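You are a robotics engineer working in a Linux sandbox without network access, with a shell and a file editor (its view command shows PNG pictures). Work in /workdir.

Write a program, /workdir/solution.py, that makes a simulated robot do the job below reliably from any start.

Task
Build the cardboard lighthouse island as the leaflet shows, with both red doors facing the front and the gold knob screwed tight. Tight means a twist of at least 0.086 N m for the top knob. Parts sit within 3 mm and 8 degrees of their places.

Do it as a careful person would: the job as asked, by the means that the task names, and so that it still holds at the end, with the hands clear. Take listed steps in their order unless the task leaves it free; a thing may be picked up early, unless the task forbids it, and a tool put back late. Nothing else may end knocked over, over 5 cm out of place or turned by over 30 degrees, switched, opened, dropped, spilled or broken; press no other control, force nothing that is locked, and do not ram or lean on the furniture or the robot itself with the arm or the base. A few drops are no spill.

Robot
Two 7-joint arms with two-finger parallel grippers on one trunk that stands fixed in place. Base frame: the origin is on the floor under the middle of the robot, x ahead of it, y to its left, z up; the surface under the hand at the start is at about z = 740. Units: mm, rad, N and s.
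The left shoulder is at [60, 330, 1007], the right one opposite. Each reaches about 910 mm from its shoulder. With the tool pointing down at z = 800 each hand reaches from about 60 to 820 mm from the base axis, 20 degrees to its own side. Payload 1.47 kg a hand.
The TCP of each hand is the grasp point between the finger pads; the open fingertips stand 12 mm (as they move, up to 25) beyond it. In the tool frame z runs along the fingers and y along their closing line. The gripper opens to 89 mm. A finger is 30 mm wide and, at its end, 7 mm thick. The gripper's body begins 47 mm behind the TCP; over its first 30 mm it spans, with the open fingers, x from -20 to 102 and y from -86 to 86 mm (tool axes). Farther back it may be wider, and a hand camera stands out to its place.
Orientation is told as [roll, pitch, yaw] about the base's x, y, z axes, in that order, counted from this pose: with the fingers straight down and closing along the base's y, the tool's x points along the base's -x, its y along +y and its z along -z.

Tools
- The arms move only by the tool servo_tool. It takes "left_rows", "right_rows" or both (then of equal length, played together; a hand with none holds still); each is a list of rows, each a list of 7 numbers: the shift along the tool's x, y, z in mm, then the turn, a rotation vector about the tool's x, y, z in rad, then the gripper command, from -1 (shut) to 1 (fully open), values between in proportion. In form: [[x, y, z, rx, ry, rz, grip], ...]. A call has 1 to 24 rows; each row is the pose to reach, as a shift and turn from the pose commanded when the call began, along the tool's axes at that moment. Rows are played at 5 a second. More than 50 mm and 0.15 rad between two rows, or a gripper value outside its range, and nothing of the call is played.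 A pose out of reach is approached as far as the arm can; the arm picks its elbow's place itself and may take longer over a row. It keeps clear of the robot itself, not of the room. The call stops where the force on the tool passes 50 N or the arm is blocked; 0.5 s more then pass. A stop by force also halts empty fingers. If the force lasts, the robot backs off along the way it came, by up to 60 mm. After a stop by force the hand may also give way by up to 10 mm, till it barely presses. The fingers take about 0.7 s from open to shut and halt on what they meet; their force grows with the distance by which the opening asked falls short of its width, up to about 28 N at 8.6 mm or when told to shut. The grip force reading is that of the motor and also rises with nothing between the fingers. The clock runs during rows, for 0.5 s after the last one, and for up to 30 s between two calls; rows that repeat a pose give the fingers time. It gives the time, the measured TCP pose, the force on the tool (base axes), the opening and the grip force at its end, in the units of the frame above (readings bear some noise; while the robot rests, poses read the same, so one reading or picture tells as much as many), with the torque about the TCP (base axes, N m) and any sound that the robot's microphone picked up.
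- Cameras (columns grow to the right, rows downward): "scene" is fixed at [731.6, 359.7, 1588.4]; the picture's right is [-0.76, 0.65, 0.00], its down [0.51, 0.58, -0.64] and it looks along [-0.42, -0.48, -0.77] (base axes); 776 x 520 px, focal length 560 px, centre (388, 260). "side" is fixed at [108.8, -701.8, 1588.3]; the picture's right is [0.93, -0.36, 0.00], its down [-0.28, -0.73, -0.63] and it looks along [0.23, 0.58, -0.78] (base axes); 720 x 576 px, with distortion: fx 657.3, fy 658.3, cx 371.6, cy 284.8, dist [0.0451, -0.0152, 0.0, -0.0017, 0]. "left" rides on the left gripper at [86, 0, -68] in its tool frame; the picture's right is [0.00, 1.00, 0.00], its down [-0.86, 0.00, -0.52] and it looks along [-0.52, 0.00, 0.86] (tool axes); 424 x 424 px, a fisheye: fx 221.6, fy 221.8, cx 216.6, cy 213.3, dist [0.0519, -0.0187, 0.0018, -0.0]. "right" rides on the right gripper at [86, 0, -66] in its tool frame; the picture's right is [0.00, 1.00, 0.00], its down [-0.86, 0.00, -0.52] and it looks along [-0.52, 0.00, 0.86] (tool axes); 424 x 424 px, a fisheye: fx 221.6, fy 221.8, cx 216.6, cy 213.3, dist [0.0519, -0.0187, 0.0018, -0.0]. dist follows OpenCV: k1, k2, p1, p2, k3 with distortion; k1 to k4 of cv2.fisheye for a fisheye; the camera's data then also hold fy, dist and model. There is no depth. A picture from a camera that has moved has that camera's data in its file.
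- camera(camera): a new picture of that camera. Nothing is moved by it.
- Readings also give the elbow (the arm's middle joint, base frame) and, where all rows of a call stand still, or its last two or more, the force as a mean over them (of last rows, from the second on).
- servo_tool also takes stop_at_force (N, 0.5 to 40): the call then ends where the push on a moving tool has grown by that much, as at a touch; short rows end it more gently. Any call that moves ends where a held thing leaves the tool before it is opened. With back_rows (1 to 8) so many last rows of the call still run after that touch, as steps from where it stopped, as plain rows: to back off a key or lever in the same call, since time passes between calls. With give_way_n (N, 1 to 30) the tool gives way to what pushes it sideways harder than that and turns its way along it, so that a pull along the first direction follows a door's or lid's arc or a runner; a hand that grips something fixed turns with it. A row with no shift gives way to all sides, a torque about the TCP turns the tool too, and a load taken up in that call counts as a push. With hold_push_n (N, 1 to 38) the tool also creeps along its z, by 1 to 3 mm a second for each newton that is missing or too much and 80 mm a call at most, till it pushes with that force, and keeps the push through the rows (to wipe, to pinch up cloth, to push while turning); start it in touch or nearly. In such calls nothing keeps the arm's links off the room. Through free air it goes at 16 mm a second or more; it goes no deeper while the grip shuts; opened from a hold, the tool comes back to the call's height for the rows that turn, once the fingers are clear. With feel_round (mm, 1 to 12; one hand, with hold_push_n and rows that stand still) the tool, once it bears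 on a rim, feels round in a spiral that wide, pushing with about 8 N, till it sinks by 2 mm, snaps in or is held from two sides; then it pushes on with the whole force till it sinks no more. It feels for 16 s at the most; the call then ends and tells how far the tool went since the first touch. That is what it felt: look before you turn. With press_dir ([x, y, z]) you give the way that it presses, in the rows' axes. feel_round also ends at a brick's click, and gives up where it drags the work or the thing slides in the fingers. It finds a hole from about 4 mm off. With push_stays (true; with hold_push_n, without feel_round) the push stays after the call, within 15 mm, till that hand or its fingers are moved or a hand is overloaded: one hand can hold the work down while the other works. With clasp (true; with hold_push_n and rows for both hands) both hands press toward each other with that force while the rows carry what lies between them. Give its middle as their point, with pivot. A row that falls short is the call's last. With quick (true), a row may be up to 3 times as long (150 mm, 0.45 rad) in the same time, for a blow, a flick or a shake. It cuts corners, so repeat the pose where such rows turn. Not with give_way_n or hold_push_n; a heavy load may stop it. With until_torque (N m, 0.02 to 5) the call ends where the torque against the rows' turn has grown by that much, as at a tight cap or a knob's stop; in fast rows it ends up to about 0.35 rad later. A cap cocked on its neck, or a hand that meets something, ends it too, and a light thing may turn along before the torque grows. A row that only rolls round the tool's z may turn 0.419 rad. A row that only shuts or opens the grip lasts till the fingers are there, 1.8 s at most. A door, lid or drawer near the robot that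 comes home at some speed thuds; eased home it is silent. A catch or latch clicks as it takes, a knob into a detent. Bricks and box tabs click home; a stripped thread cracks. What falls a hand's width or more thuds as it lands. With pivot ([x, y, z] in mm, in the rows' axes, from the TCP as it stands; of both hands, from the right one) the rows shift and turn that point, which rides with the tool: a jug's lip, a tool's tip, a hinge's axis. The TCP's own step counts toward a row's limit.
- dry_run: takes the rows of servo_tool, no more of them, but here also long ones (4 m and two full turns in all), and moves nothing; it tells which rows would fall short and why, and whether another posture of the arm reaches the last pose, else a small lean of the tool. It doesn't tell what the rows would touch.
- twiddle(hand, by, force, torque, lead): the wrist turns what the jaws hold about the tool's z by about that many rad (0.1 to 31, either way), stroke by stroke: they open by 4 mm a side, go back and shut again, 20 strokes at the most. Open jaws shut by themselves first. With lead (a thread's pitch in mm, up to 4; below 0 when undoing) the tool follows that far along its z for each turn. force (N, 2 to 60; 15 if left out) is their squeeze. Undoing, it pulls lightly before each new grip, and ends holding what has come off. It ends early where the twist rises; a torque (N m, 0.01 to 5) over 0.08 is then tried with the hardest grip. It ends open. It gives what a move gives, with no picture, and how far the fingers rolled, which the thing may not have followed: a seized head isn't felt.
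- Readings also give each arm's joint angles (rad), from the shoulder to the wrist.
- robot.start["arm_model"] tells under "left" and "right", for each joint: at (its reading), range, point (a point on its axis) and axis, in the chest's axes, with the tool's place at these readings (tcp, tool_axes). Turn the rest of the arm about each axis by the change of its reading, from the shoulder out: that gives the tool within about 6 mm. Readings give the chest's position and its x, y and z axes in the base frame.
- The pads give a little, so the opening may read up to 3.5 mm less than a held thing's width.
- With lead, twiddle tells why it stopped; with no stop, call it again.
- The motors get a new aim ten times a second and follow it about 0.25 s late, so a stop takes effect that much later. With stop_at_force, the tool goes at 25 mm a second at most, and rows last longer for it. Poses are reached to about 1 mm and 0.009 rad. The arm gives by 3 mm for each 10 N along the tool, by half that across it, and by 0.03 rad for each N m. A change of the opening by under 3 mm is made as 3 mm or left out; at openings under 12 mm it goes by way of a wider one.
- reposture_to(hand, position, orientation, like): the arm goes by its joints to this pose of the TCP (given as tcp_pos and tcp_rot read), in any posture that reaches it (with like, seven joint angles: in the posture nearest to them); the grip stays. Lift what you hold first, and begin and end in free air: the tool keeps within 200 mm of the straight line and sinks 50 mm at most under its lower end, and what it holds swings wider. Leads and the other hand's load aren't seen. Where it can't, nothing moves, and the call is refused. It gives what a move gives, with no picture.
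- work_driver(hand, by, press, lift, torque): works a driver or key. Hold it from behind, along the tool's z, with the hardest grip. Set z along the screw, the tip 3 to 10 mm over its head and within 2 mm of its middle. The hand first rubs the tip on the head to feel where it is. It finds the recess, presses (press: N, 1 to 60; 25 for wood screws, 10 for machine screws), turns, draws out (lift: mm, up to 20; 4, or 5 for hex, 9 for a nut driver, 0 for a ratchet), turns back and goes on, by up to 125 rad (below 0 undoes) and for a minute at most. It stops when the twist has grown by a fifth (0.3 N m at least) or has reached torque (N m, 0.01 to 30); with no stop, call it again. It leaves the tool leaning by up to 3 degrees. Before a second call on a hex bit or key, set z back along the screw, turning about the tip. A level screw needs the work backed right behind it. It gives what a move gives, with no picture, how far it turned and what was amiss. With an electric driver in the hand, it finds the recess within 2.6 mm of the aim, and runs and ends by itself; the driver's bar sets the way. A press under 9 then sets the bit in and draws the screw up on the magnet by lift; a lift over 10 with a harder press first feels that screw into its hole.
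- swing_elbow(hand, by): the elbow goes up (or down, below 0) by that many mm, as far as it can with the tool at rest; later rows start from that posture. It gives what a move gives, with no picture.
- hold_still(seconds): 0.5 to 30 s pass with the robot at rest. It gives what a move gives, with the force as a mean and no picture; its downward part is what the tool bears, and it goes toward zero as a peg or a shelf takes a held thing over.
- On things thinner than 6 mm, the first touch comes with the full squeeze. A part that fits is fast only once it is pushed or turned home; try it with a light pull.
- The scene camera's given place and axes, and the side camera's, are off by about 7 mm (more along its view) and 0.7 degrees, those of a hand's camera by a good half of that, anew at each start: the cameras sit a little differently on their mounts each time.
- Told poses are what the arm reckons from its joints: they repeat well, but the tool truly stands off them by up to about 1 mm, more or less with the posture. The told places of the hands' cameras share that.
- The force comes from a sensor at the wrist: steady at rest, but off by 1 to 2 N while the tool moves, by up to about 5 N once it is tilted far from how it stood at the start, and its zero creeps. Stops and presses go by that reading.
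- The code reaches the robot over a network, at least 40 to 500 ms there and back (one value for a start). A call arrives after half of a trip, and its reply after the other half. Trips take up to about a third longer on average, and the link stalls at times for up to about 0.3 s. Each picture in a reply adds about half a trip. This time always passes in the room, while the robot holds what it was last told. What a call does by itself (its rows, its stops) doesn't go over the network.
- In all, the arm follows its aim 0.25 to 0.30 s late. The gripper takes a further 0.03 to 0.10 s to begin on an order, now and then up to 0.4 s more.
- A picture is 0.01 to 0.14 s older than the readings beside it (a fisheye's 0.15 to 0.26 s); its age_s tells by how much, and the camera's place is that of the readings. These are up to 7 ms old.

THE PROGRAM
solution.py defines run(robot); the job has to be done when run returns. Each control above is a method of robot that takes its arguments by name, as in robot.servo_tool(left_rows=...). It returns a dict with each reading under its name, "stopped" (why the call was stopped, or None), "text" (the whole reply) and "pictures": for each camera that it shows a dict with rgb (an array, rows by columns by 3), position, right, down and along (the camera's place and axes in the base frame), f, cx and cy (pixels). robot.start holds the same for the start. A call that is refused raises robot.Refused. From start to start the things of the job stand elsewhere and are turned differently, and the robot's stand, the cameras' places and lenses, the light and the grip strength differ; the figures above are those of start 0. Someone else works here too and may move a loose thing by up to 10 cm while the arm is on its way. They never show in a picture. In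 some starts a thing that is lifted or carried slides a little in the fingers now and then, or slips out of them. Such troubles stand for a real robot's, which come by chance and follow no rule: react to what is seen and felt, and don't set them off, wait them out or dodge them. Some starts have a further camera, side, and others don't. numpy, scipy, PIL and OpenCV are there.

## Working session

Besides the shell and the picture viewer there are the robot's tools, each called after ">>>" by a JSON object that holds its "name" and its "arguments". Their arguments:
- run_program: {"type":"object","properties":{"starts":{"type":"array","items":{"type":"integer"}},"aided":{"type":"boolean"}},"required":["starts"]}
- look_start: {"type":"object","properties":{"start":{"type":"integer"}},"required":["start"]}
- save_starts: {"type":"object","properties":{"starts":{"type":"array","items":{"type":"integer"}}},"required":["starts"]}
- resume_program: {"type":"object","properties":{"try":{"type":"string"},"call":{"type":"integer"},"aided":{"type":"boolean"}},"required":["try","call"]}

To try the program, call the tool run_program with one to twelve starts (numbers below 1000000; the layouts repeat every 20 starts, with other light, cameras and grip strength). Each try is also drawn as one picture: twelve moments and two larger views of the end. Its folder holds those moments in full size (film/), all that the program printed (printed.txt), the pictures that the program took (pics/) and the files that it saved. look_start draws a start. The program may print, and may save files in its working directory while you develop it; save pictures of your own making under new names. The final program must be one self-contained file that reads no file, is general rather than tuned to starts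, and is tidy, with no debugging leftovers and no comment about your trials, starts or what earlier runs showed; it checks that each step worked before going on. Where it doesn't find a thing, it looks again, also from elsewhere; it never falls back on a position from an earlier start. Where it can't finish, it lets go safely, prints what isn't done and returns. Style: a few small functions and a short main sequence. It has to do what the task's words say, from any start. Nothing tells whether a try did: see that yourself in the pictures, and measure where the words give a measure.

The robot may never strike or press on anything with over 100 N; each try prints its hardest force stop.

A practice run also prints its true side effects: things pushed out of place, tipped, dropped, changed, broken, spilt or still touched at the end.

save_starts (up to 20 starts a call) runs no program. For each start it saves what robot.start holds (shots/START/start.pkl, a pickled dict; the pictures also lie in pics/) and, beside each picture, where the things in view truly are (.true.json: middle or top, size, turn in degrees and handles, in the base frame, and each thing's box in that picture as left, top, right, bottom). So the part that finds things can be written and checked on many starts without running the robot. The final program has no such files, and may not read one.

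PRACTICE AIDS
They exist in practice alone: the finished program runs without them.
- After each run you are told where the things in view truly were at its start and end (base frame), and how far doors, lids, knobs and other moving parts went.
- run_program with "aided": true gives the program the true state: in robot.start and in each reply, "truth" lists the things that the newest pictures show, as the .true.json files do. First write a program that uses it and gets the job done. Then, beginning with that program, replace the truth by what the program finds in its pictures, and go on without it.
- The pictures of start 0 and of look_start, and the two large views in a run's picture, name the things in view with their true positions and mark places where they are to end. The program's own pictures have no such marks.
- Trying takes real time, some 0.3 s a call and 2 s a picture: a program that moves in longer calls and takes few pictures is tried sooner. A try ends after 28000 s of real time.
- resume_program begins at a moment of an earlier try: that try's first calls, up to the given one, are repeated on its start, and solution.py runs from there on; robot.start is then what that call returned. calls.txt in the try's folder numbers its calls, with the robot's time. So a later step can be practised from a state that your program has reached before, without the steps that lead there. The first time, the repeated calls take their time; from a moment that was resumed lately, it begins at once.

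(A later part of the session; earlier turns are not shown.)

```bash
cd /workdir/dev && cat src/50_hand.py src/60_plan.py
```

```text
# ---------------------------------------------------------------- moving a hand

ARM_LENGTH, WRIST_BACK, WRIST_OFFSET, GAP = 632, 247, 76, 10
USUAL_POSTURE = [0.1, -0.8, -0.2, 2.3, -0.2, 1.6, 0.3]
WRIST = np.vstack([ring(r, -np.sqrt(50 ** 2 - r ** 2), count=18) for r in (10, 30, 45)])


class Trouble(Exception):
    """A step that went wrong and may be tried again."""


class BaseMoved(Trouble):
    """The base has to be found anew."""


def tool_at(position, yaw):
    return frame(position, (0, 0, yaw)) @ DOWN


def split_lean(tool):
    """A tool's orientation as a yaw and a lean (rotation vector) from straight down."""
    axis = np.cross((0, 0, -1), tool[:3, 2])
    lean = unit(axis) * np.arctan2(norm(axis), -tool[2, 2])
    return yaw_of(frame(turn=-lean) @ tool @ DOWN), lean


class Hand:
    def __init__(self, robot, name):
        self.robot, self.name, self.side = robot, name, 1 if name == 'left' else -1
        self.shoulder = np.array([60, 330 * self.side, 1007])
        self.reply, self.bias, self.asked = robot.start, np.zeros(3), OPEN
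        self.load, self.width, self.goal, self.shunned = None, 0, None, []
        self.rest = self.upright_at((280, 430 * self.side, 1090), np.pi)
        self.told_mount = self.mount = inv(self.pose) @ camera_frame(robot.start['pictures'][name])

    @property
    def opening(self):
        return self.reply[self.name + '_grip_width']

    @property
    def joints(self):
        return np.array(self.reply[self.name + '_joint angles'])

    @property
    def twisted(self):
        """Whether the upper arm has rolled so far that the shoulder may soon come to its end."""
        return abs(self.joints[2]) > 1.15

    @property
    def pose(self):
        T = frame(self.reply[self.name + '_tcp_pos'] + self.bias)
        T[:3, :3] = Rotation.from_euler('xyz', self.reply[self.name + '_tcp_rot']).as_matrix()
        return T @ DOWN

    def bearing(self, position):
        return np.arctan2(position[1] - self.shoulder[1], position[0] - self.shoulder[0])

    def wound(self, tool):
        """How far the last joint is wound from its one end (0) toward the other (two pi)."""
        return self.side * (split_lean(tool)[0] - self.bearing(tool[:3, 3])) % (2 * np.pi)

    def yaw_for(self, position, wound):
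        return self.bearing(position) + self.side * wound

    def upright_at(self, position, wound):
        return tool_at(position, self.yaw_for(position, wound))

    def overreach(self, tool):
        """By how much the arm would have to be longer to take this pose easily."""
        x, y, z = apply(inv(tool), self.shoulder)
        return np.hypot(np.hypot(x, y) - WRIST_OFFSET, z + WRIST_BACK) - ARM_LENGTH

    def wrist_points(self, tool):
        """Points on the underside of the wrist and the forearm's end."""
        wrist = apply(tool, (*WRIST_OFFSET * unit(apply(inv(tool), self.shoulder)[:2]), -WRIST_BACK))
        return np.vstack([wrist + along * unit(self.shoulder - wrist) + WRIST for along in (0, 60)])

    def within_reach(self, tool):
        """The pose, shifted toward the shoulder as far as needed."""
        while self.overreach(tool) > 0:
            tool = frame(5 * unit((self.shoulder - tool[:3, 3]) * (1, 1, 0))) @ tool
        return tool

    def path(self, start, end, step):
        """Poses along a straight line; the yaw takes the way round that the last joint allows."""
        (yaw0, lean0), (yaw1, lean1) = split_lean(start), split_lean(end)
        turn = self.yaw_for(end[:3, 3], self.wound(end)) - self.yaw_for(start[:3, 3], self.wound(start))
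        shift = end[:3, 3] - start[:3, 3]
        if norm(shift) < 150 and abs(wrap(turn)) < 0.1:
            turn = wrap(turn)
        count = int(max(norm(shift) / step, (abs(turn) + norm(lean1 - lean0)) / 0.14)) + 1
        return [frame(start[:3, 3] + f * shift, lean0 + f * (lean1 - lean0)) @ spin(yaw0 + f * turn) @ DOWN
                for f in np.arange(1, count + 1) / count]

    def is_at(self, tool):
        miss = inv(tool) @ self.pose
        return norm(miss[:3, 3]) < 4 and norm(turn_of(miss)) < 0.04

    def play(self, poses, **options):
        """Goes through the poses; tells whether it got to the last."""
        start, grip = self.pose, float(np.clip(2 * self.asked / OPEN - 1, -1, 1))
        for i in range(0, len(poses), 22):
            steps = [inv(start) @ pose for pose in poses[i:i + 22]]
            rows = [[*map(float, T[:3, 3]), *map(float, turn_of(T)), grip] for T in steps]
            self.reply = self.robot.servo_tool(**{self.name + '_rows': rows}, **options)
            start = start @ steps[-1]
            if self.reply['stopped'] or i + 22 < len(poses) and not self.is_at(start):
                return False
        return self.is_at(start)

    def go(self, *waypoints, step=45, **options):
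        poses = [self.pose]
        for waypoint in waypoints:
            poses += self.path(poses[-1], waypoint, step)
        return self.play(poses[1:] + poses[-1:], **options)

    def move(self, *waypoints, step=45):
        if self.go(*waypoints, step=step):
            return
        nearly = not self.reply['stopped'] and norm((self.pose - waypoints[-1])[:3, 3]) < 12
        if not (nearly and self.go(waypoints[-1])):
            raise Trouble(f"the {self.name} hand didn't arrive ({self.reply['stopped'] or 'out of reach'})")

    def rise(self, height):
        self.move(self.within_reach(up(height) @ self.pose), step=20)

    def press_down(self, force):
        self.play([self.pose] * 6, hold_push_n=force, press_dir=(-self.pose[2, :3]).tolist())

    def reposture(self):
        """Goes to the resting pose by the joints, into the usual elbow-up posture."""
        angles = Rotation.from_matrix((self.rest @ DOWN)[:3, :3]).as_euler('xyz')
        try:
            self.reply = self.robot.reposture_to(hand=self.name, position=self.rest[:3, 3].tolist(),
                                                 orientation=angles.tolist(), like=USUAL_POSTURE)
        except self.robot.Refused as refusal:
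            print('      refused', refusal)  #LOG
            self.move(self.rest)

    def chain(self, joints):
        """How the tool stands at these joint angles, compared with the arm's model."""
        model, T = self.robot.start['arm_model'][self.name], frame(self.robot.start['chest position'])
        for at, point, axis, angle in zip(model['at'], model['point'], model['axis'], joints):
            T = T @ frame(point, np.multiply(axis, angle - at)) @ frame(np.negative(point))
        return T

    def picture(self):
        return self.robot.camera(camera=self.name)['pictures'][self.name]

    def look(self):
        picture = self.picture()
        tool = camera_frame(picture) @ inv(self.told_mount)
        self.bias = self.bias + tool[:3, 3] - self.pose[:3, 3]
        return View(picture, tool, self.mount, self.opening)

    def calibrate(self, tools):
        """Looks from each pose, first four times at the base; returns the board's pose and the views."""
        def error_of(view, errors):
            return self.chain(joints[views.index(view)] + errors) @ inv(self.chain(joints[views.index(view)]))

        pictures, mounts, joints = [], [], []
        for tool in tools:
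            if not self.go(tool):
                self.reposture()
                self.move(tool)
            pictures.append(self.picture())
            mounts.append(inv(self.pose) @ camera_frame(pictures[-1]))
            joints.append(self.joints)
        told = mounts[0] @ frame(turn=np.mean([turn_of(inv(mounts[0]) @ T) for T in mounts], 0))
        told[:3, 3] = np.mean([T[:3, 3] for T in mounts], 0)
        views = [View(picture, camera_frame(picture) @ inv(told), told, OPEN) for picture in pictures]
        found = calibrate_views(views, told, error_of)
        if found is None:
            raise Trouble(f"the {self.name} camera doesn't see the base well")
        self.told_mount, (self.mount, board) = told, found
        return board, views

    def viewpoints(self, board, round_number=0):
        """Four poses that look at the base and four that look over this hand's side of the table."""
        middle, tools = apply(board, (-25, 20 * self.side, 0)), []
        for wound, pitch in np.array([(45, 22), (135, -14), (225, 22), (315, -14)]) * DEG:
            tool = self.upright_at(middle, wound) @ frame(turn=(0, -pitch, 0))
            back = 265 / -tool[2, 2]
            tools.append(tool @ frame((back * 0.15 - 65, 0, -back)))
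        for x, y, wound in (-110, 190, 270), (-40, 330, 200), (90, 300, 120), (40, 280, 40):
            place = apply(board, (x, (y + 60 * (round_number % 2)) * self.side, 265))
            tools.append(self.upright_at(place, (30 + (wound - 30 + 75 * round_number) % 300) * DEG))
        return [self.within_reach(tool) for tool in tools]

    def set_fingers(self, opening):
        self.asked = float(np.clip(opening, 0, OPEN))
        self.play([self.pose] * 2)

    def close_on(self, width):
        """Squeezes a thing of that width gently, as card needs; tells whether it is between the fingers."""
        self.set_fingers(width - 4.5)
        print('      grip', width, round(self.opening, 1), self.reply[self.name + '_gripper_force'], self.reply[self.name + '_ft_force'])  #LOG
        self.width = width
        return self.holds and self.opening < width + 2

    @property
    def holds(self):
        return self.opening > self.asked + 1.7

    def check_load(self):
        if not self.holds:
            name, self.load = self.load.name, None
            raise Trouble(f'the {name} slipped out')

    def let_go(self):
        self.set_fingers(self.width + GAP)
        self.load = None


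# ---------------------------------------------------------------- room for the hand, and grasps

MARGINS, TIGHTNESS = (2, 4, 8, 14), np.array([3, 1.2, 0.3, 0])


class Room:
    """The heights of all that stands on the table, widened by each of the margins."""

    def __init__(self, board, bodies):
        cells = grid((-100, 1100), (-750, 750), 0, 2)
        heights = np.full(cells.shape[:2], board[2, 3] + TABLE, np.float32)
        for shape, pose in bodies:
            for solid in shape.solids:
                i, j = self.cells(apply(pose, solid.corners))
                window = np.s_[max(i.min() - 2, 0):i.max() + 3, max(j.min() - 2, 0):j.max() + 3]
                heights[window] = np.maximum(heights[window], solid.top(pose, cells[window], 1))
        discs = [cv2.getStructuringElement(cv2.MORPH_ELLIPSE, (margin + 1, margin + 1)) for margin in MARGINS]
        self.heights = np.dstack([cv2.dilate(heights, kernel) for kernel in discs])

    @staticmethod
    def cells(points):
        return np.clip((points[:, :2] + (101, 751)) // 2, 0, (599, 749)).astype(int).T

    def rise(self, hand, tool, points):
        """For each margin, how far the tool has to rise for these points of it to be clear."""
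        spare = np.where(points[:, 2] < -45, 8, 2)
        points = np.vstack([apply(tool, points) - spare[:, None] * (0, 0, 1), hand.wrist_points(tool)])
        return (self.heights[tuple(self.cells(points))] - points[:, 2:]).max(0)


@functools.lru_cache(None)
def grasps(name, by_stem):
    """(cost, the tool's pose in the part's frame, width) of each way to hold a part."""
    part, found = PARTS[name], []
    grips = [(0, 13, yaw, 6) for yaw in (0, 180)[:1 + (part.turns == 1)]] if by_stem else part.grips
    for bottom, top, yaw, width in grips:
        tip, band = fingertip(width), np.outer(np.linspace(bottom, top, 40), (0, 0, 1))
        for pitch, aside, deep in itertools.product(range(-120, 121, 15), (0, -9, 9), np.arange(-2, 8, 1.5)):
            grasp = (frame(band.mean(0), (0, 0, yaw * DEG)) @ DOWN @ frame(turn=(0, pitch * DEG, 0))
                     @ frame((aside, 0, deep - tip)))
            x, _, z = apply(inv(grasp), band).T
            held = np.mean((abs(x) < 14) & (z < tip)) * (top - bottom)
            awkward = 1.5 * (grasp[2, 0] < 0) + 3 * abs(grasp[2, 2] - 0.45) if by_stem else 0
            if held > 3.5:
                found.append((0.2 * max(12 - held, 0) - 0.01 * held + 0.04 * abs(aside) + awkward, grasp, width))
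    return found


def lean_cost(tools):
    lean = np.arccos(np.clip(-tools[..., 2, 2], -1, 1))
    return np.where(lean < 63 * DEG, 0.7 * (lean / (30 * DEG)) ** 2, np.inf)


def best_pose(hand, room, tools, width, may_rise, headroom):
    """(cost, tool) of the best among the tool's poses. It may stop short by may_rise and needs headroom above."""
    best, points = (np.inf, None), hand_points(round(width), round(width + GAP))
    for cost, tool in zip(lean_cost(tools), tools):
        if cost < best[0] and abs(hand.wound(tool) - np.pi) < 152 * DEG and hand.overreach(up(headroom) @ tool) < 0:
            rise = room.rise(hand, tool, points).clip(0)
            cost += np.where(rise <= may_rise, TIGHTNESS + 0.025 * rise, np.inf).min()
            cost += 0.03 * abs(hand.wound(tool) - np.pi)
            cost += sum(norm((tool - bad)[:2, 3]) < 30 and norm(turn_of(inv(bad) @ tool)) < 0.4 for bad in hand.shunned)
            if cost < best[0]:
                best = cost, tool
    return best


def alike(name, pose):
    """The poses in which a part looks the same as in this one."""
    count = 1 if PARTS[name].door else PARTS[name].turns
    return np.array([pose @ spin(2 * np.pi * i / count) for i in range(count)])


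def seat_limits(step):
    """How far above its place a part may be left to slide down its peg, and the headroom needed."""
    return max(step.caught - 12, 0), step.stroke + 35


class Plan:
    """A hand's best grasp to take a part from a source pose and to set it at a step's seat; one may be left out."""

    def __init__(self, hand, room, step, source=None, seat=None, by_stem=False):
        ends = [(alike(step.name, pose), *limits) for pose, limits in ((source, (0, 60)), (seat, seat_limits(step)))
                if pose is not None]
        options = [(cost, cost + sum(lean_cost(end[0] @ grasp).min() for end in ends), grasp, width)
                   for cost, grasp, width in grasps(step.name, by_stem)]
        self.hand, self.by_stem, self.cost, self.take = hand, by_stem, 12, None
        for cost, bound, grasp, width in sorted(options, key=lambda option: option[1]):
            if bound >= self.cost:
                break
            tools = []
            for poses, may_rise, headroom in ends:
                if cost < self.cost:
                    more, tool = best_pose(hand, room, poses @ grasp, width, may_rise, headroom)
                    cost, tools = cost + more, tools + [tool]
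            points = apply(grasp, hand_points(round(width + 3)))
            if cost < self.cost and all(solid.depth(points).max() < 0 for solid in PARTS[step.name].solids):
                self.cost, self.grasp, self.width, self.take = cost, grasp, width, tools[0]

    def __bool__(self):
        return self.take is not None


def hands_apart(giver_pose, giver_width, taker_pose, taker_width):
    """Whether the taker's way in and the giver's way out are clear of each other."""
    solids = fingers(round(giver_width + GAP)) + [PALM] + BEHIND_PALM
    points = hand_points(round(taker_width + GAP))
    margins = np.where(points[:, 2] < -45, 12, 2.5)
    between = [inv(giver_pose @ up(-out)) @ taker_pose @ up(-back) for out, back in ((0, 0), (0, 25), (20, 0))]
    return all((solid.depth(apply(T, points)) < -margins).all() for T in between for solid in solids)


def plan_meeting(giver, taker, plan, place):
    """The giver's pose that offers its load at a place, and the taker's grasp on it there."""
    options = []
    for lean, yaw in itertools.product((30, 45, 60, 72), range(0, 360, 30)):
        offer = frame(turn=(-giver.side * lean * DEG, 0, 0)) @ tool_at((0, 0, 0), yaw * DEG)
        offer[:3, 3] = place - apply(offer, giver.load.middle)
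        for pose in alike(giver.load.name, offer @ giver.load.pose):
            take = pose @ plan.grasp
            twists = np.array([giver.wound(offer), taker.wound(take)]) - np.pi
            if take[1, 2] * taker.side < -0.3 and take[2, 2] < -0.4 and max(abs(twists)) < 100 * DEG:
                options.append(((lean * DEG) ** 2 + norm(split_lean(take)[1]) ** 2 + 0.3 * twists @ twists, offer, take))
    for _, offer, take in sorted(options, key=lambda option: option[0]):
        if hands_apart(offer, giver.width, take, plan.width):
            return offer, inv(offer @ giver.load.pose) @ take
    raise Trouble(f'the {giver.load.name} cannot be passed to the other hand')
```

```bash
cd /workdir/dev && cat src/70_table.py
```

```text
# ---------------------------------------------------------------- what is on the table

COLUMN = Shape([disc(150, 700, 1100)])
SEARCHES = (12, sorted({part.colour for part in PARTS.values()}), 0.45), (38, ['fir'], 0.45), (38, ['cream'], 0.15)


def retried(action, tries):
    for number in range(tries - 1):
        try:
            return action(number)
        except Trouble as trouble:
            print(f'Trying again: {trouble}.')
    return action(tries - 1)


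class Table:
    """What is known of the base, the built and the loose parts, and the ways of the hands among them.

    site is the board's pose at the beginning; the base may slide away from it, the things round it stay."""

    def __init__(self, robot):
        self.hands = [Hand(robot, 'left'), Hand(robot, 'right')]
        self.steps, self.model = leaflet_steps(), BASE
        self.site, self.board, self.loose = None, None, []

    @property
    def screens(self):
        return [(self.model, self.board), (HOLDER, self.site), (LEAFLET, self.site)]

    def floor(self, points):
        """The height of the table, mat, sea or island under the points."""
        tops = [MAT.solids[0].top(self.site, points)] + [solid.top(self.board, points) for solid in BASE.solids[:2]]
        return np.max(tops, 0).clip(self.site[2, 3] + TABLE)

    def room(self, without=None):
        loose = [(thing.part, thing.pose) for thing in self.loose if thing is not without]
        columns = [(COLUMN, frame(hand.shoulder * (1, 1, 0))) for hand in self.hands]
        return Room(self.site, [(MAT, self.site)] + self.screens + loose + columns)

    def other(self, hand):
        return self.hands[hand is self.hands[0]]

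    def nearer_hand(self, point):
        return min(self.hands, key=lambda hand: norm(hand.shoulder - point))

    def way(self, hand, goal):
        """Poses that take a hand and its load over all that is in the way to a goal."""
        points = hand_points(round(hand.opening), round(max(hand.asked, hand.opening)))
        if hand.load:
            points = np.vstack([points, apply(hand.load.pose, hand.load.part.points)])
        room, poses = self.room(), [hand.pose] + hand.path(hand.pose, goal, 35)
        floor = self.site[2, 3] + 40
        heights = [pose[2, 3] + max(room.rise(hand, pose, points)[-1] + 10, floor - apply(pose, points)[:, 2].min(), 0)
                   for pose in poses]
        heights = ndimage.maximum_filter1d(heights, 3)
        heights = np.minimum(np.maximum.accumulate(heights), np.maximum.accumulate(heights[::-1])[::-1])
        return [hand.within_reach(up(z - pose[2, 3]) @ pose) for pose, z in zip(poses, heights)] + [goal]

    def park(self, hand):
        if not (hand.is_at(hand.rest) or hand.go(*self.way(hand, hand.rest))) or hand.twisted:
            hand.reposture()

    def travel(self, hand, goal):
        """Takes a hand to a goal, by way of its resting pose if the arm needs a better posture."""
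        self.park(self.other(hand))
        hand.goal = goal
        if hand.twisted and norm((goal - hand.pose)[:3, 3]) > 120 or not hand.go(*self.way(hand, goal)):
            print('      via rest', hand.name, hand.joints, hand.reply['stopped'])  #LOG
            self.park(hand)
            hand.move(*self.way(hand, goal))

    def look_from(self, hand, tool):
        self.travel(hand, hand.within_reach(tool))
        return hand.look()

    def peek(self, hand, point, yaw, height=60):
        """Looks down at a point from as near as is clear, with the camera on the side that the yaw gives."""
        wound = np.clip(hand.wound(tool_at(point, yaw)), 30 * DEG, 330 * DEG)
        tool = hand.within_reach(hand.upright_at(point + (0, 0, height), wound))
        rise = self.room().rise(hand, tool, hand_points(round(hand.asked)))[-1]
        return self.look_from(hand, up(max(rise + 15, 0)) @ tool)

    def see_board(self, view, near, screens=()):
        """The board's pose as this view shows it, exact near a given point; follows the base if it has slid."""
        for doubt, reaches in (1, (4, 3, 2, 1.5, 1.5)), (6, (16, 12, 8, 6, 4, 3, 2, 1.5, 1.5)):
            sigma = [1.5 * doubt, 1.5 * doubt, 1, 0.003, 0.003, 0.006 * doubt]
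            board, support = fit_pose([view], self.model, self.board, sigma, reaches, screens, frame(near))
            shift = apply(board @ inv(self.board), near) - near
            print(f'      board {support.mean():.2f} n {len(support)}', shift, turn_of(board @ inv(self.board)) * 1000)  #LOG
            if support.mean() > 0.5:
                turn = spin(yaw_of(board @ inv(self.board)))
                self.board = frame(near + shift * (1, 1, 0)) @ turn @ frame(-near) @ self.board
                return up(shift[2]) @ self.board
        raise BaseMoved('the base is no longer where it was')

    def find_base(self):
        """Looks for the base from high up."""
        for x, y in itertools.product((400, 520), (-100, 100, -300, 300)):
            hand = self.nearer_hand(np.array([x, y, 1000]))
            self.other(hand).move(self.other(hand).rest)
            hand.move(hand.within_reach(hand.upright_at((x, y, 1090), np.pi / 4)))
            view = hand.look()
            board = spot_base(view)
            if board is not None:
                return fit_pose([view], self.model, board, [8, 8, 0, 0, 0, 0.03], (8, 6, 4, 3, 2))[0]
        raise Trouble('the base is nowhere to be seen')

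    def is_taken(self, point, things):
        """Whether a point belongs to one of the things or to what is built."""
        on_board = apply(inv(self.board), [point])
        return (any(thing.covers(point, 3) for thing in things)
                or any(solid.depth(on_board)[0] > 0 for solid in self.model.solids))

    def notice(self, views, xs, ys):
        """Brings the loose parts up to date within an area of the site."""
        xs, ys, screens = np.clip(xs, -212, 280), np.clip(ys, -500, 500), self.screens
        wanted, seen, elsewhere, fits = [step.name for step in self.steps], [], [], []
        for thing in self.loose:
            x, y, _ = apply(inv(self.site), thing.middle)
            near = best_views(views, apply(thing.pose, thing.part.body), screens)
            if near and xs[0] < x < xs[1] and ys[0] < y < ys[1]:
                height, tilt = (0.5, 0.02) if thing.part.stem or tilt_of(thing.pose) > 0.1 else (0.02, 0.002)
                again = refit(thing, near, screens, [2, 2, height, tilt, tilt, 0.05], (4, 3, 2, 1.5))
                print(f'      again {thing.name} {thing.match:.2f}>{again.match:.2f}', again.middle - thing.middle)  #LOG
                (seen if again.match > max(0.7 * thing.match, GOOD_MATCH) else fits).append(again)
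            else:
                elsewhere.append(thing)
        for height, colours, quorum in SEARCHES:
            missing = [name for name in sorted(set(wanted)) if PARTS[name].height >= height
                       and wanted.count(name) > sum(thing.name == name for thing in seen)]
            colours = [colour for colour in colours if any(PARTS[name].colour == colour for name in missing)]
            plane = apply(self.site, grid(xs, ys, 0, 3))
            plane[..., 2] = self.floor(plane) + height
            for colour, spot in spots(views, screens, self.site, plane, colours, quorum):
                if not any(thing.covers(spot) for thing in seen + elsewhere):
                    names = [name for name in missing if PARTS[name].colour == colour]
                    fits += identify(views, screens, self.floor, spot, names)
        for thing in sorted(fits, key=lambda thing: -thing.evidence):
            free = wanted.count(thing.name) > sum(other.name == thing.name for other in seen)
            if thing.match > GOOD_MATCH and free and not self.is_taken(thing.middle, seen + elsewhere):
                seen.append(thing)
                if thing.part.door:
                    thing.pose = thing.pose @ spin(door_turn(thing, views, screens) or 0)
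                print(f'      new {thing.name} {thing.match:.2f}', thing.middle, round(tilt_of(thing.pose) / DEG))  #LOG
        self.loose = seen + elsewhere

    def begin(self):
        """Finds the board, fits the cameras' mounts to it and lists the loose parts."""
        start = [View(hand.robot.start['pictures'][hand.name], hand.pose, hand.mount, OPEN) for hand in self.hands]
        boards = [pose for pose in map(spot_base, start) if pose is not None]
        for hand in self.hands:
            hand.go(hand.within_reach(up(max(1080 - hand.pose[2, 3], 0)) @ hand.pose))
            hand.reposture()
        self.site = self.board = boards[0] if boards else self.find_base()
        surveys = [retried(functools.partial(self.survey, hand), 3) for hand in self.hands[::-1]]
        board = np.mean([board for board, _ in surveys], 0)
        self.site = self.board = frame(board[:3, 3], (0, 0, yaw_of(board)))
        for board, views in surveys:
            for view in views:
                view.camera = self.site @ inv(board) @ view.camera
        self.notice(surveys[0][1] + surveys[1][1], (-300, 300), (-500, 500))

    def survey(self, hand, attempt):
        for each in self.hands:
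            self.park(each)
        if attempt:
            self.site = self.board = self.find_base()
            self.park(self.other(hand))
        return hand.calibrate(hand.viewpoints(self.board, attempt))

    def look_around(self, point):
        hand = self.nearer_hand(point)
        views = [self.peek(hand, point, hand.yaw_for(point, wound * DEG), 170) for wound in (70, 180, 290)]
        self.notice(views, *np.add.outer(apply(inv(self.site), point)[:2], (-170, 170)))

    def find(self, name, attempt):
        """The best match of a loose part; the hands look over the table if there is none."""
        for hand in [*self.hands, None]:
            known = [thing for thing in self.loose if thing.name == name]
            if known:
                return max(known, key=lambda thing: thing.match)
            if hand:
                hand.asked = OPEN
                views = [self.look_from(hand, tool) for tool in hand.viewpoints(self.board, attempt + 1)]
                self.notice(views, (-300, 300), sorted((-130 * hand.side, 500 * hand.side)))
        raise Trouble(f'the {name} is nowhere to be seen')

    def confirm(self, thing, views):
        """The thing as close views show it; if it is gone, the surroundings are searched."""
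        self.notice(views, *np.add.outer(apply(inv(self.site), thing.middle)[:2], (-90, 90)))
        for other in self.loose:
            if other.name == thing.name and norm(other.middle - thing.middle) < 8:
                return other
        self.look_around(thing.middle)
        raise Trouble(f'the {thing.name} is no longer where it was')
```

```bash
cd /workdir/dev && cat src/80_job.py
```

```text
# ---------------------------------------------------------------- taking parts


def face_door(table, thing):
    """The thing with its frame turned to its door, which is looked at from near."""
    hand = table.nearer_hand(thing.middle)
    for more in 0, np.pi, np.pi / 2, -np.pi / 2:
        view = table.peek(hand, thing.middle, yaw_of(thing.pose) + more)
        thing = table.confirm(thing, [view])
        door = door_turn(thing, [view], table.screens)
        if door is not None:
            thing.pose = thing.pose @ spin(door)
            return thing
    raise Trouble(f'no door is seen on the {thing.name}')


def choose_plan(table, step, thing, hands):
    """A plan that leads straight to the part's place, or else one that takes it by its stem to pass it on."""
    room = table.room(without=thing)
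    plans = [Plan(hand, room, step, thing.pose, table.board @ step.place) for hand in hands]
    if not any(plans) and thing.part.stem:
        plans = [Plan(hand, room, step, thing.pose, by_stem=True) for hand in hands]
    return min(filter(None, plans), default=None,
               key=lambda plan: plan.cost + 0.006 * norm(plan.hand.shoulder - thing.middle))


def grip(table, plan, thing, lift=24):
    """Closes the fingers on a thing and lifts it a little."""
    hand, closing = plan.hand, plan.take[:3, 1]
    outward = unit((0, 0, 1) - closing[2] * closing)
    clearance = max(apply(thing.pose, thing.part.corners)[:, 2].max() + 33 - plan.take[2, 3], 15)
    hand.asked = plan.width + GAP
    table.travel(hand, frame(outward * clearance) @ plan.take)
    if not hand.go(plan.take, step=8, stop_at_force=5) and not hand.is_at(plan.take):
        raise Trouble(f'the fingers met something beside the {thing.name}')
    if not hand.close_on(plan.width):
        raise Trouble(f'the fingers did not close on the {thing.name}')
    hand.load = Thing(thing.name, inv(hand.pose) @ plan.take @ inv(plan.grasp))
    hand.load.pose[1, 3] = inv(plan.grasp)[1, 3]
    table.loose = [other for other in table.loose if other is not thing]
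    hand.move(frame(outward * lift) @ hand.pose, step=8)
    hand.check_load()


def see_load(hand):
    """Looks at what the hand holds and follows it if it has slid in the fingers; returns the view.

    A picture tells little about the distance, so the load is hardly moved along the line of sight."""
    def fitted(across, pitch, sigma, reaches):
        pivot = view.tool @ facing @ frame((across, 0, 0), (0, pitch, 0))
        pose, support = fit_pose([view], load.part, pivot @ inv(facing) @ load.pose, sigma, reaches, (), pivot)
        moved = inv(view.tool) @ pose @ inv(load.pose)
        doubt = 0.004 * norm(apply(moved, load.middle) - load.middle) + 0.3 * norm(turn_of(moved))
        return support.mean() - doubt, moved

    view, load = hand.look(), hand.load
    hand.check_load()
    sight = load.middle - hand.mount[:3, 3]
    facing = frame(load.middle, (0, np.arctan2(sight[0], sight[2]), 0))
    fits = [fitted(0, 0, [1, 1, 0.03, 0.005, 0.01, 0.005], (4, 3, 2, 1.5, 1.5))]
    for across, pitch in itertools.product((-8, -4, 0, 4, 8), (-0.2, 0, 0.2)) if fits[0][0] < 0.65 else ():
        merit, moved = fitted(across, pitch, [2, 1, 0.2, 0.01, 0.06, 0.01], (6, 4, 3, 2, 1.5))
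        fits.append((merit - 0.06, moved))
    merit, moved = max(fits, key=lambda found: found[0])
    print(f'      held {fits[0][0]:.2f}/{merit:.2f}', np.r_[apply(moved, load.middle) - load.middle, turn_of(moved) / DEG].round(1), hand.opening)  #LOG
    load.pose = moved @ load.pose
    return view


def hand_over(table, step, giver):
    """Passes a part that is held by its stem to the other hand, which takes it from its top."""
    taker, name = table.other(giver), step.name
    plan = Plan(taker, table.room(), step, seat=table.board @ step.place)
    if not plan:
        raise Trouble(f'the {taker.name} hand cannot set the {name}')
    offer, grasp = plan_meeting(giver, taker, plan, np.array([330, 0, table.site[2, 3] + 320]))
    table.travel(giver, offer)
    see_load(giver)
    offered = Thing(name, giver.pose @ giver.load.pose)
    taker.asked = plan.width + GAP + 6
    taker.move(offered.pose @ grasp @ up(-60))
    views, sigma = [taker.look()], np.array([4, 4, 4, 0.02, 0.02, 0.02])
    offered = refit(fit_silhouette(offered, views, sigma), views, [(Shape(fingers(6)), giver.pose)], sigma / 4, (3, 2, 1.5))
    print(f'      offered {offered.match:.2f}', offered.middle - apply(giver.pose, giver.load.middle), [round(norm(split_lean(t)[1]) / DEG) for t in (offer, taker.pose)], round(giver.wound(offer) / DEG), round(taker.wound(taker.pose) / DEG))  #LOG
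    taken = taker.go(offered.pose @ grasp, step=8, stop_at_force=4) and taker.close_on(plan.width)
    if taken:
        taker.load = Thing(name, inv(grasp))
    leaving = giver if taken else taker
    leaving.let_go()
    leaving.move(leaving.pose @ up(-70), step=15)
    table.park(leaving)
    if not taken:
        raise Trouble(f'the {name} could not be passed on')


def look_closely(table, step, thing):
    """The thing as the hand that is to take it sees it, from where it will come and, if it is slim, from the side."""
    plan = choose_plan(table, step, thing, table.hands)
    hand = plan.hand if plan else table.nearer_hand(thing.middle)
    yaws = [split_lean(plan.take)[0] if plan else 0]
    if thing.part.stem:
        yaws.insert(0, yaws[0] + np.pi / 2 * hand.side * np.sign(np.pi - hand.wound(tool_at(thing.middle, yaws[0]))))
    hand.asked = min(plan.width + GAP, OPEN) if plan and not thing.part.stem else OPEN
    return table.confirm(thing, [table.peek(hand, thing.middle, yaw) for yaw in yaws]), [hand]


def take(table, step, attempt):
    """Finds a step's part and gets it into a hand that can set it."""
    thing = table.find(step.name, attempt)
    thing, hands = (face_door(table, thing), table.hands) if thing.part.door else look_closely(table, step, thing)
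    plan = choose_plan(table, step, thing, hands)
    if not plan:
        raise Trouble(f'no grasp reaches the {step.name}')
    hand = plan.hand  #LOG
    print(f'   plan {hand.name} cost {plan.cost:.1f} match {thing.match:.2f} lean', round(norm(split_lean(plan.take)[1]) / DEG), 'wound', round(hand.wound(plan.take) / DEG), inv(plan.grasp)[:3, 3].round(), thing.middle.round(1), 'tilt', round(tilt_of(thing.pose) / DEG))  #LOG
    grip(table, plan, thing)
    if plan.by_stem:
        hand_over(table, step, plan.hand)


# ---------------------------------------------------------------- setting parts

NEAR_MISSES = np.vstack([np.zeros((2, 3)), ring(1.1, 0, count=5), ring(2.3, 0, count=8)])


def aim(table, step, hand, place, stuck=False):
    """Looks at the load and the base; returns the tool's pose with the load at a place on the board.

    A load that is stuck lies where the line of sight to it meets the peg's axis, or else the peg's top."""
    view, load = see_load(hand), hand.load
    pose = view.tool @ load.pose
    board = table.see_board(view, apply(table.board @ place, (0, 0, step.meets)), [(load.part, pose)])
    if stuck:
        miss, sight = (board @ place - pose)[:3, 3], (pose - view.camera)[:3, 3] / (pose - view.camera)[2, 3]
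        rise = miss[:2] @ sight[:2] / (sight[:2] @ sight[:2] + 0.1)
        rise = rise if rise - miss[2] < step.caught else miss[2] + step.meets
        print(f'      stuck at {-miss[2]:.1f} > {rise - miss[2]:.1f} meets {step.meets:.1f}', (sight * rise - miss)[:2])  #LOG
        load.pose = inv(view.tool) @ frame(sight * np.clip(rise, -7, 7)) @ pose
    seated = board @ place @ inv(load.pose)
    hand.mount = up(0.4 * (board - table.board)[2, 3]) @ hand.mount
    return seated


def line_up(table, step, hand):
    """Carries the load over its place; returns that place on the board and the tool's pose for it."""
    may_rise, headroom = seat_limits(step)
    for _ in range(3):
        tools = alike(step.name, table.board @ step.place) @ inv(hand.load.pose)
        tool = best_pose(hand, table.room(), tools, hand.width, may_rise + 3, headroom)[1]
        if tool is None:
            raise Trouble(f'the {step.name} cannot be set as it is held')
        place = inv(table.board) @ tool @ hand.load.pose
        table.travel(hand, up(step.stroke + 20) @ tool)
        seated = aim(table, step, hand, place)
        if norm((seated - tool)[:3, 3]) < 5 and norm(turn_of(seated @ inv(tool))) < 4 * DEG:
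            return place, seated
    raise Trouble(f'the {step.name} keeps sliding in the fingers')


def lower(step, hand, seated, lowest, force):
    """Lowers the load, slowly where it meets its peg or hole, till it is down or stuck."""
    for _ in range(4):
        heights = [(hand.pose - seated)[2, 3]]
        while heights[-1] > lowest:
            heights.append(max(heights[-1] - (1.2 if -4 < heights[-1] - step.meets < 10 else 4), lowest))
        if hand.play([up(z) @ seated for z in heights + heights[-1:]], stop_at_force=force - 1):
            break
        touched = hand.pose[2, 3]
        hand.press_down(force)
        if hand.pose[2, 3] > touched - 1.2:
            break
    print(f'      push left {(hand.pose - seated)[2, 3]:.1f} lowest {lowest:.1f} meets {step.meets:.1f}', (hand.pose - seated)[:2, 3], hand.reply[hand.name + '_ft_force'])  #LOG
    hand.check_load()


def push_on(table, step, hand):
    """Sets the load as far down as the hand has room, trying round about if it catches, and lets go."""
    place, seated = line_up(table, step, hand)
    points = hand_points(round(hand.width), round(hand.width + GAP))
    lowest = max(table.room().rise(hand, seated, points)[0], step.rests - 1)
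    hand.move(up(step.stroke + 8) @ seated, step=8)
    for number, miss in enumerate(NEAR_MISSES):
        on = (hand.pose - seated)[2, 3] < step.caught
        lower(step, hand, seated if on else frame(miss) @ seated, lowest, min(4 + number / 2, 7))
        if (hand.pose - seated)[2, 3] > lowest + 2.5:
            seated = aim(table, step, hand, place, stuck=True)
        if (hand.pose - seated)[2, 3] < lowest + 3.2:
            hand.let_go()
            return hand.rise(50)
        if (hand.pose - seated)[2, 3] > step.caught:
            hand.move(up(3) @ hand.pose)
    raise Trouble(f"the {step.name} doesn't go on")


def see_seat(table, step, view):
    """A step's place as a view shows it, and the part as it is seen there."""
    seat, part = table.board @ step.place, PARTS[step.name]
    seat = table.see_board(view, seat[:3, 3], [(part, seat)]) @ step.place
    tilt = 0.04 if part.stem else 0.02
    seen = refit(Thing(step.name, seat @ up(step.rests / 2)), [view], table.screens,
                 [0.7, 0.7, 3, tilt, tilt, 0.05], (6, 4, 3, 2, 1.5), seat)
    print(f'      seated {seen.match:.2f}', (inv(seat) @ seen.pose)[:3, 3], turn_of(inv(seat) @ seen.pose) / DEG)  #LOG
    return seat, seen


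def is_seated(table, step, hand, yaws):
    """Whether the part sits at its place, as seen from where the hand is (None) or with one of the yaws."""
    for yaw in yaws:
        top = apply(table.board @ step.place, (0, 0, PARTS[step.name].height))
        seat, seen = see_seat(table, step, hand.look() if yaw is None else table.peek(hand, top, yaw))
        if seen.match > (0.22 if step.name == 'fir tree' else 0.45) and norm((seen.pose - seat)[:3, 3]) < 4.5 + step.rests:
            return True
    return False


def mind_door(table, step):
    """Looks at a seated part's door from the front, and turns the part on its rod till the door faces that way."""
    hand = table.nearer_hand(apply(table.board, step.place[:3, 3]))
    for _ in range(5):
        hand.asked = OPEN
        view = table.peek(hand, apply(table.board @ step.place, (-85, 0, 0)), yaw_of(table.board))
        seat, seen = see_seat(table, step, view)
        door = door_turn(seen, [view], table.screens)
        if door is None:
            break
        askew = wrap(yaw_of(inv(seat) @ seen.pose) + door)
        print(f'      door {askew / DEG:.1f}')  #LOG
        if abs(askew) < 4 * DEG or seen.part.turns != ROUND:
            return
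        thing = Thing(step.name, seat @ spin(askew))
        plans = [Plan(each, table.room(), step, thing.pose, seat) for each in table.hands]
        plan = min(plans, key=lambda plan: plan.cost)
        if not plan:
            break
        print(f'   plan {plan.hand.name} cost {plan.cost:.1f} lean', round(norm(split_lean(plan.take)[1]) / DEG), 'wound', round(plan.hand.wound(plan.take) / DEG), inv(plan.grasp)[:3, 3].round())  #LOG
        grip(table, plan, thing, lift=1.5)
        plan.hand.go(up(1.5) @ seat @ inv(plan.hand.load.pose))
        plan.hand.let_go()
        plan.hand.rise(50)
    raise Trouble(f"the {step.name}'s door doesn't face the front")


def tighten(table, step):
    """Screws the knob down with the fingers, centring them anew every two turns."""
    hand, rolled = table.nearer_hand(apply(table.board, step.place[:3, 3])), 0
    hand.width, hand.asked = 24.5, 24.5 + GAP
    view = table.peek(hand, apply(table.board @ step.place, (0, 0, 15)), hand.yaw_for(table.board[:3, 3], np.pi))
    for _ in range(7):
        seat = table.see_board(view, apply(table.board, step.place[:3, 3])) @ step.place
        hand.go(tool_at(apply(seat, (0, 0, 34)), split_lean(hand.pose)[0]), step=8, stop_at_force=6)
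        hand.reply = hand.robot.twiddle(hand=hand.name, by=12, torque=0.13, lead=1)
        stopped, rolled = hand.reply['stopped'], rolled + hand.reply['fingers rolled']
        hand.let_go()
        view = hand.look()
        seen = refit(Thing(step.name, seat @ up(2)), [view], [], [0.7, 0.7, 3, 0.01, 0.01, 0], (6, 4, 3, 2, 1.5))
        gap = (seen.pose - seat)[2, 3]
        print(f'      twiddle {rolled:.1f} gap {gap:.1f} match {seen.match:.2f}', stopped, (hand.pose - seat)[:3, 3])  #LOG
        if stopped and 'torque asked' in stopped and (gap < 3 or rolled > 30):
            return hand.rise(50)
        if stopped:
            raise Trouble(f'the knob stopped early ({stopped})')
    raise Trouble("the knob doesn't get tight")


# ---------------------------------------------------------------- the job


def set_down(table, hand):
    """Stands the load on the nearest free spot of the mat."""
    room, load = table.room(), hand.load
    places = apply(table.site, grid((-150, 60), (-300, 301), 0, 25).reshape(-1, 3))
    crowding = [room.heights[tuple(room.cells(place + grid((-30, 31), (-30, 31), 0, 10).reshape(-1, 3)))][:, -1].mean()
                + 0.003 * norm(place - hand.rest[:3, 3]) for place in places]
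    place = places[np.argmin(crowding)]
    tools = np.array([frame(place, (0, 0, yaw * DEG)) @ inv(load.pose) for yaw in range(0, 360, 15)])
    tool = best_pose(hand, room, tools, hand.width, 3, 60)[1]
    tool = hand.upright_at(place + (0, 0, 40), np.pi) if tool is None else tool
    table.travel(hand, up(40) @ tool)
    hand.go(up(-20) @ tool, step=2, stop_at_force=3)
    table.loose.append(Thing(load.name, hand.pose @ load.pose, 0.5))
    hand.let_go()
    hand.rise(50)


def clear_hands(table, keep_load):
    """Gets the hands free and out of the way."""
    for hand in table.hands:
        if hand.load and not hand.holds:
            hand.load = None
        if hand.holds and not hand.load:
            hand.set_fingers(hand.opening + GAP)
        table.park(hand)
    for hand in table.hands:
        if hand.load and not keep_load:
            set_down(table, hand)
            table.park(hand)


def recover(table, trouble, attempt):
    for hand in table.hands:
        hand.shunned += [hand.goal] if hand.goal is not None else []
        hand.goal = None
    clear_hands(table, keep_load=attempt % 2 == 1)
    if isinstance(trouble, BaseMoved):
        table.board = table.find_base()


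def set_part(table, step, attempt):
    """Gets a step's part to its place, going on from however the last attempt ended."""
    if not any(hand.load for hand in table.hands):
        hand = table.nearer_hand(apply(table.board, step.place[:3, 3]))
        if attempt and is_seated(table, step, hand, [attempt - 1]):
            return
        take(table, step, attempt)
    hand = next(hand for hand in table.hands if hand.load)
    push_on(table, step, hand)
    yaw = split_lean(hand.pose)[0]
    if not is_seated(table, step, hand, [None, 0, yaw + np.pi / 2, yaw - np.pi / 2]):
        raise Trouble(f'the {step.name} is not at its place')


def build(table, step):
    """Does one step of the leaflet, trying again as long as that makes sense."""
    print('==', step.name, table.hands[0].robot.n, round(max(h.reply['time_s'] for h in table.hands)))  #LOG
    last = None
    for hand in table.hands:
        hand.goal, hand.shunned = None, []
    for attempt in range(9):
        try:
            if attempt:
                recover(table, last, attempt)
            set_part(table, step, attempt)
            if PARTS[step.name].door:
                mind_door(table, step)
            if step.name == 'gold knob':
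                tighten(table, step)
            table.model = table.model.joined(PARTS[step.name], step.place)
            return
        except Trouble as trouble:
            print(f'Trouble with the {step.name}: {trouble}.')
            last = trouble
    raise last


def run(robot):
    table = Table(robot)
    try:
        table.begin()
    except Trouble as trouble:
        return print(f'Nothing is built: {trouble}.')
    finish(table)


def finish(table):
    try:
        while table.steps:
            save_state(table, len(table.steps))  #LOG
            build(table, table.steps[0])
            table.steps.pop(0)
        print('The lighthouse island is built.')
    except Trouble:
        print('Stopping. Not done:', ', '.join(step.name for step in table.steps))
    try:
        clear_hands(table, keep_load=False)
    except Trouble as trouble:
        print(f'The hands are not clear: {trouble}.')
```

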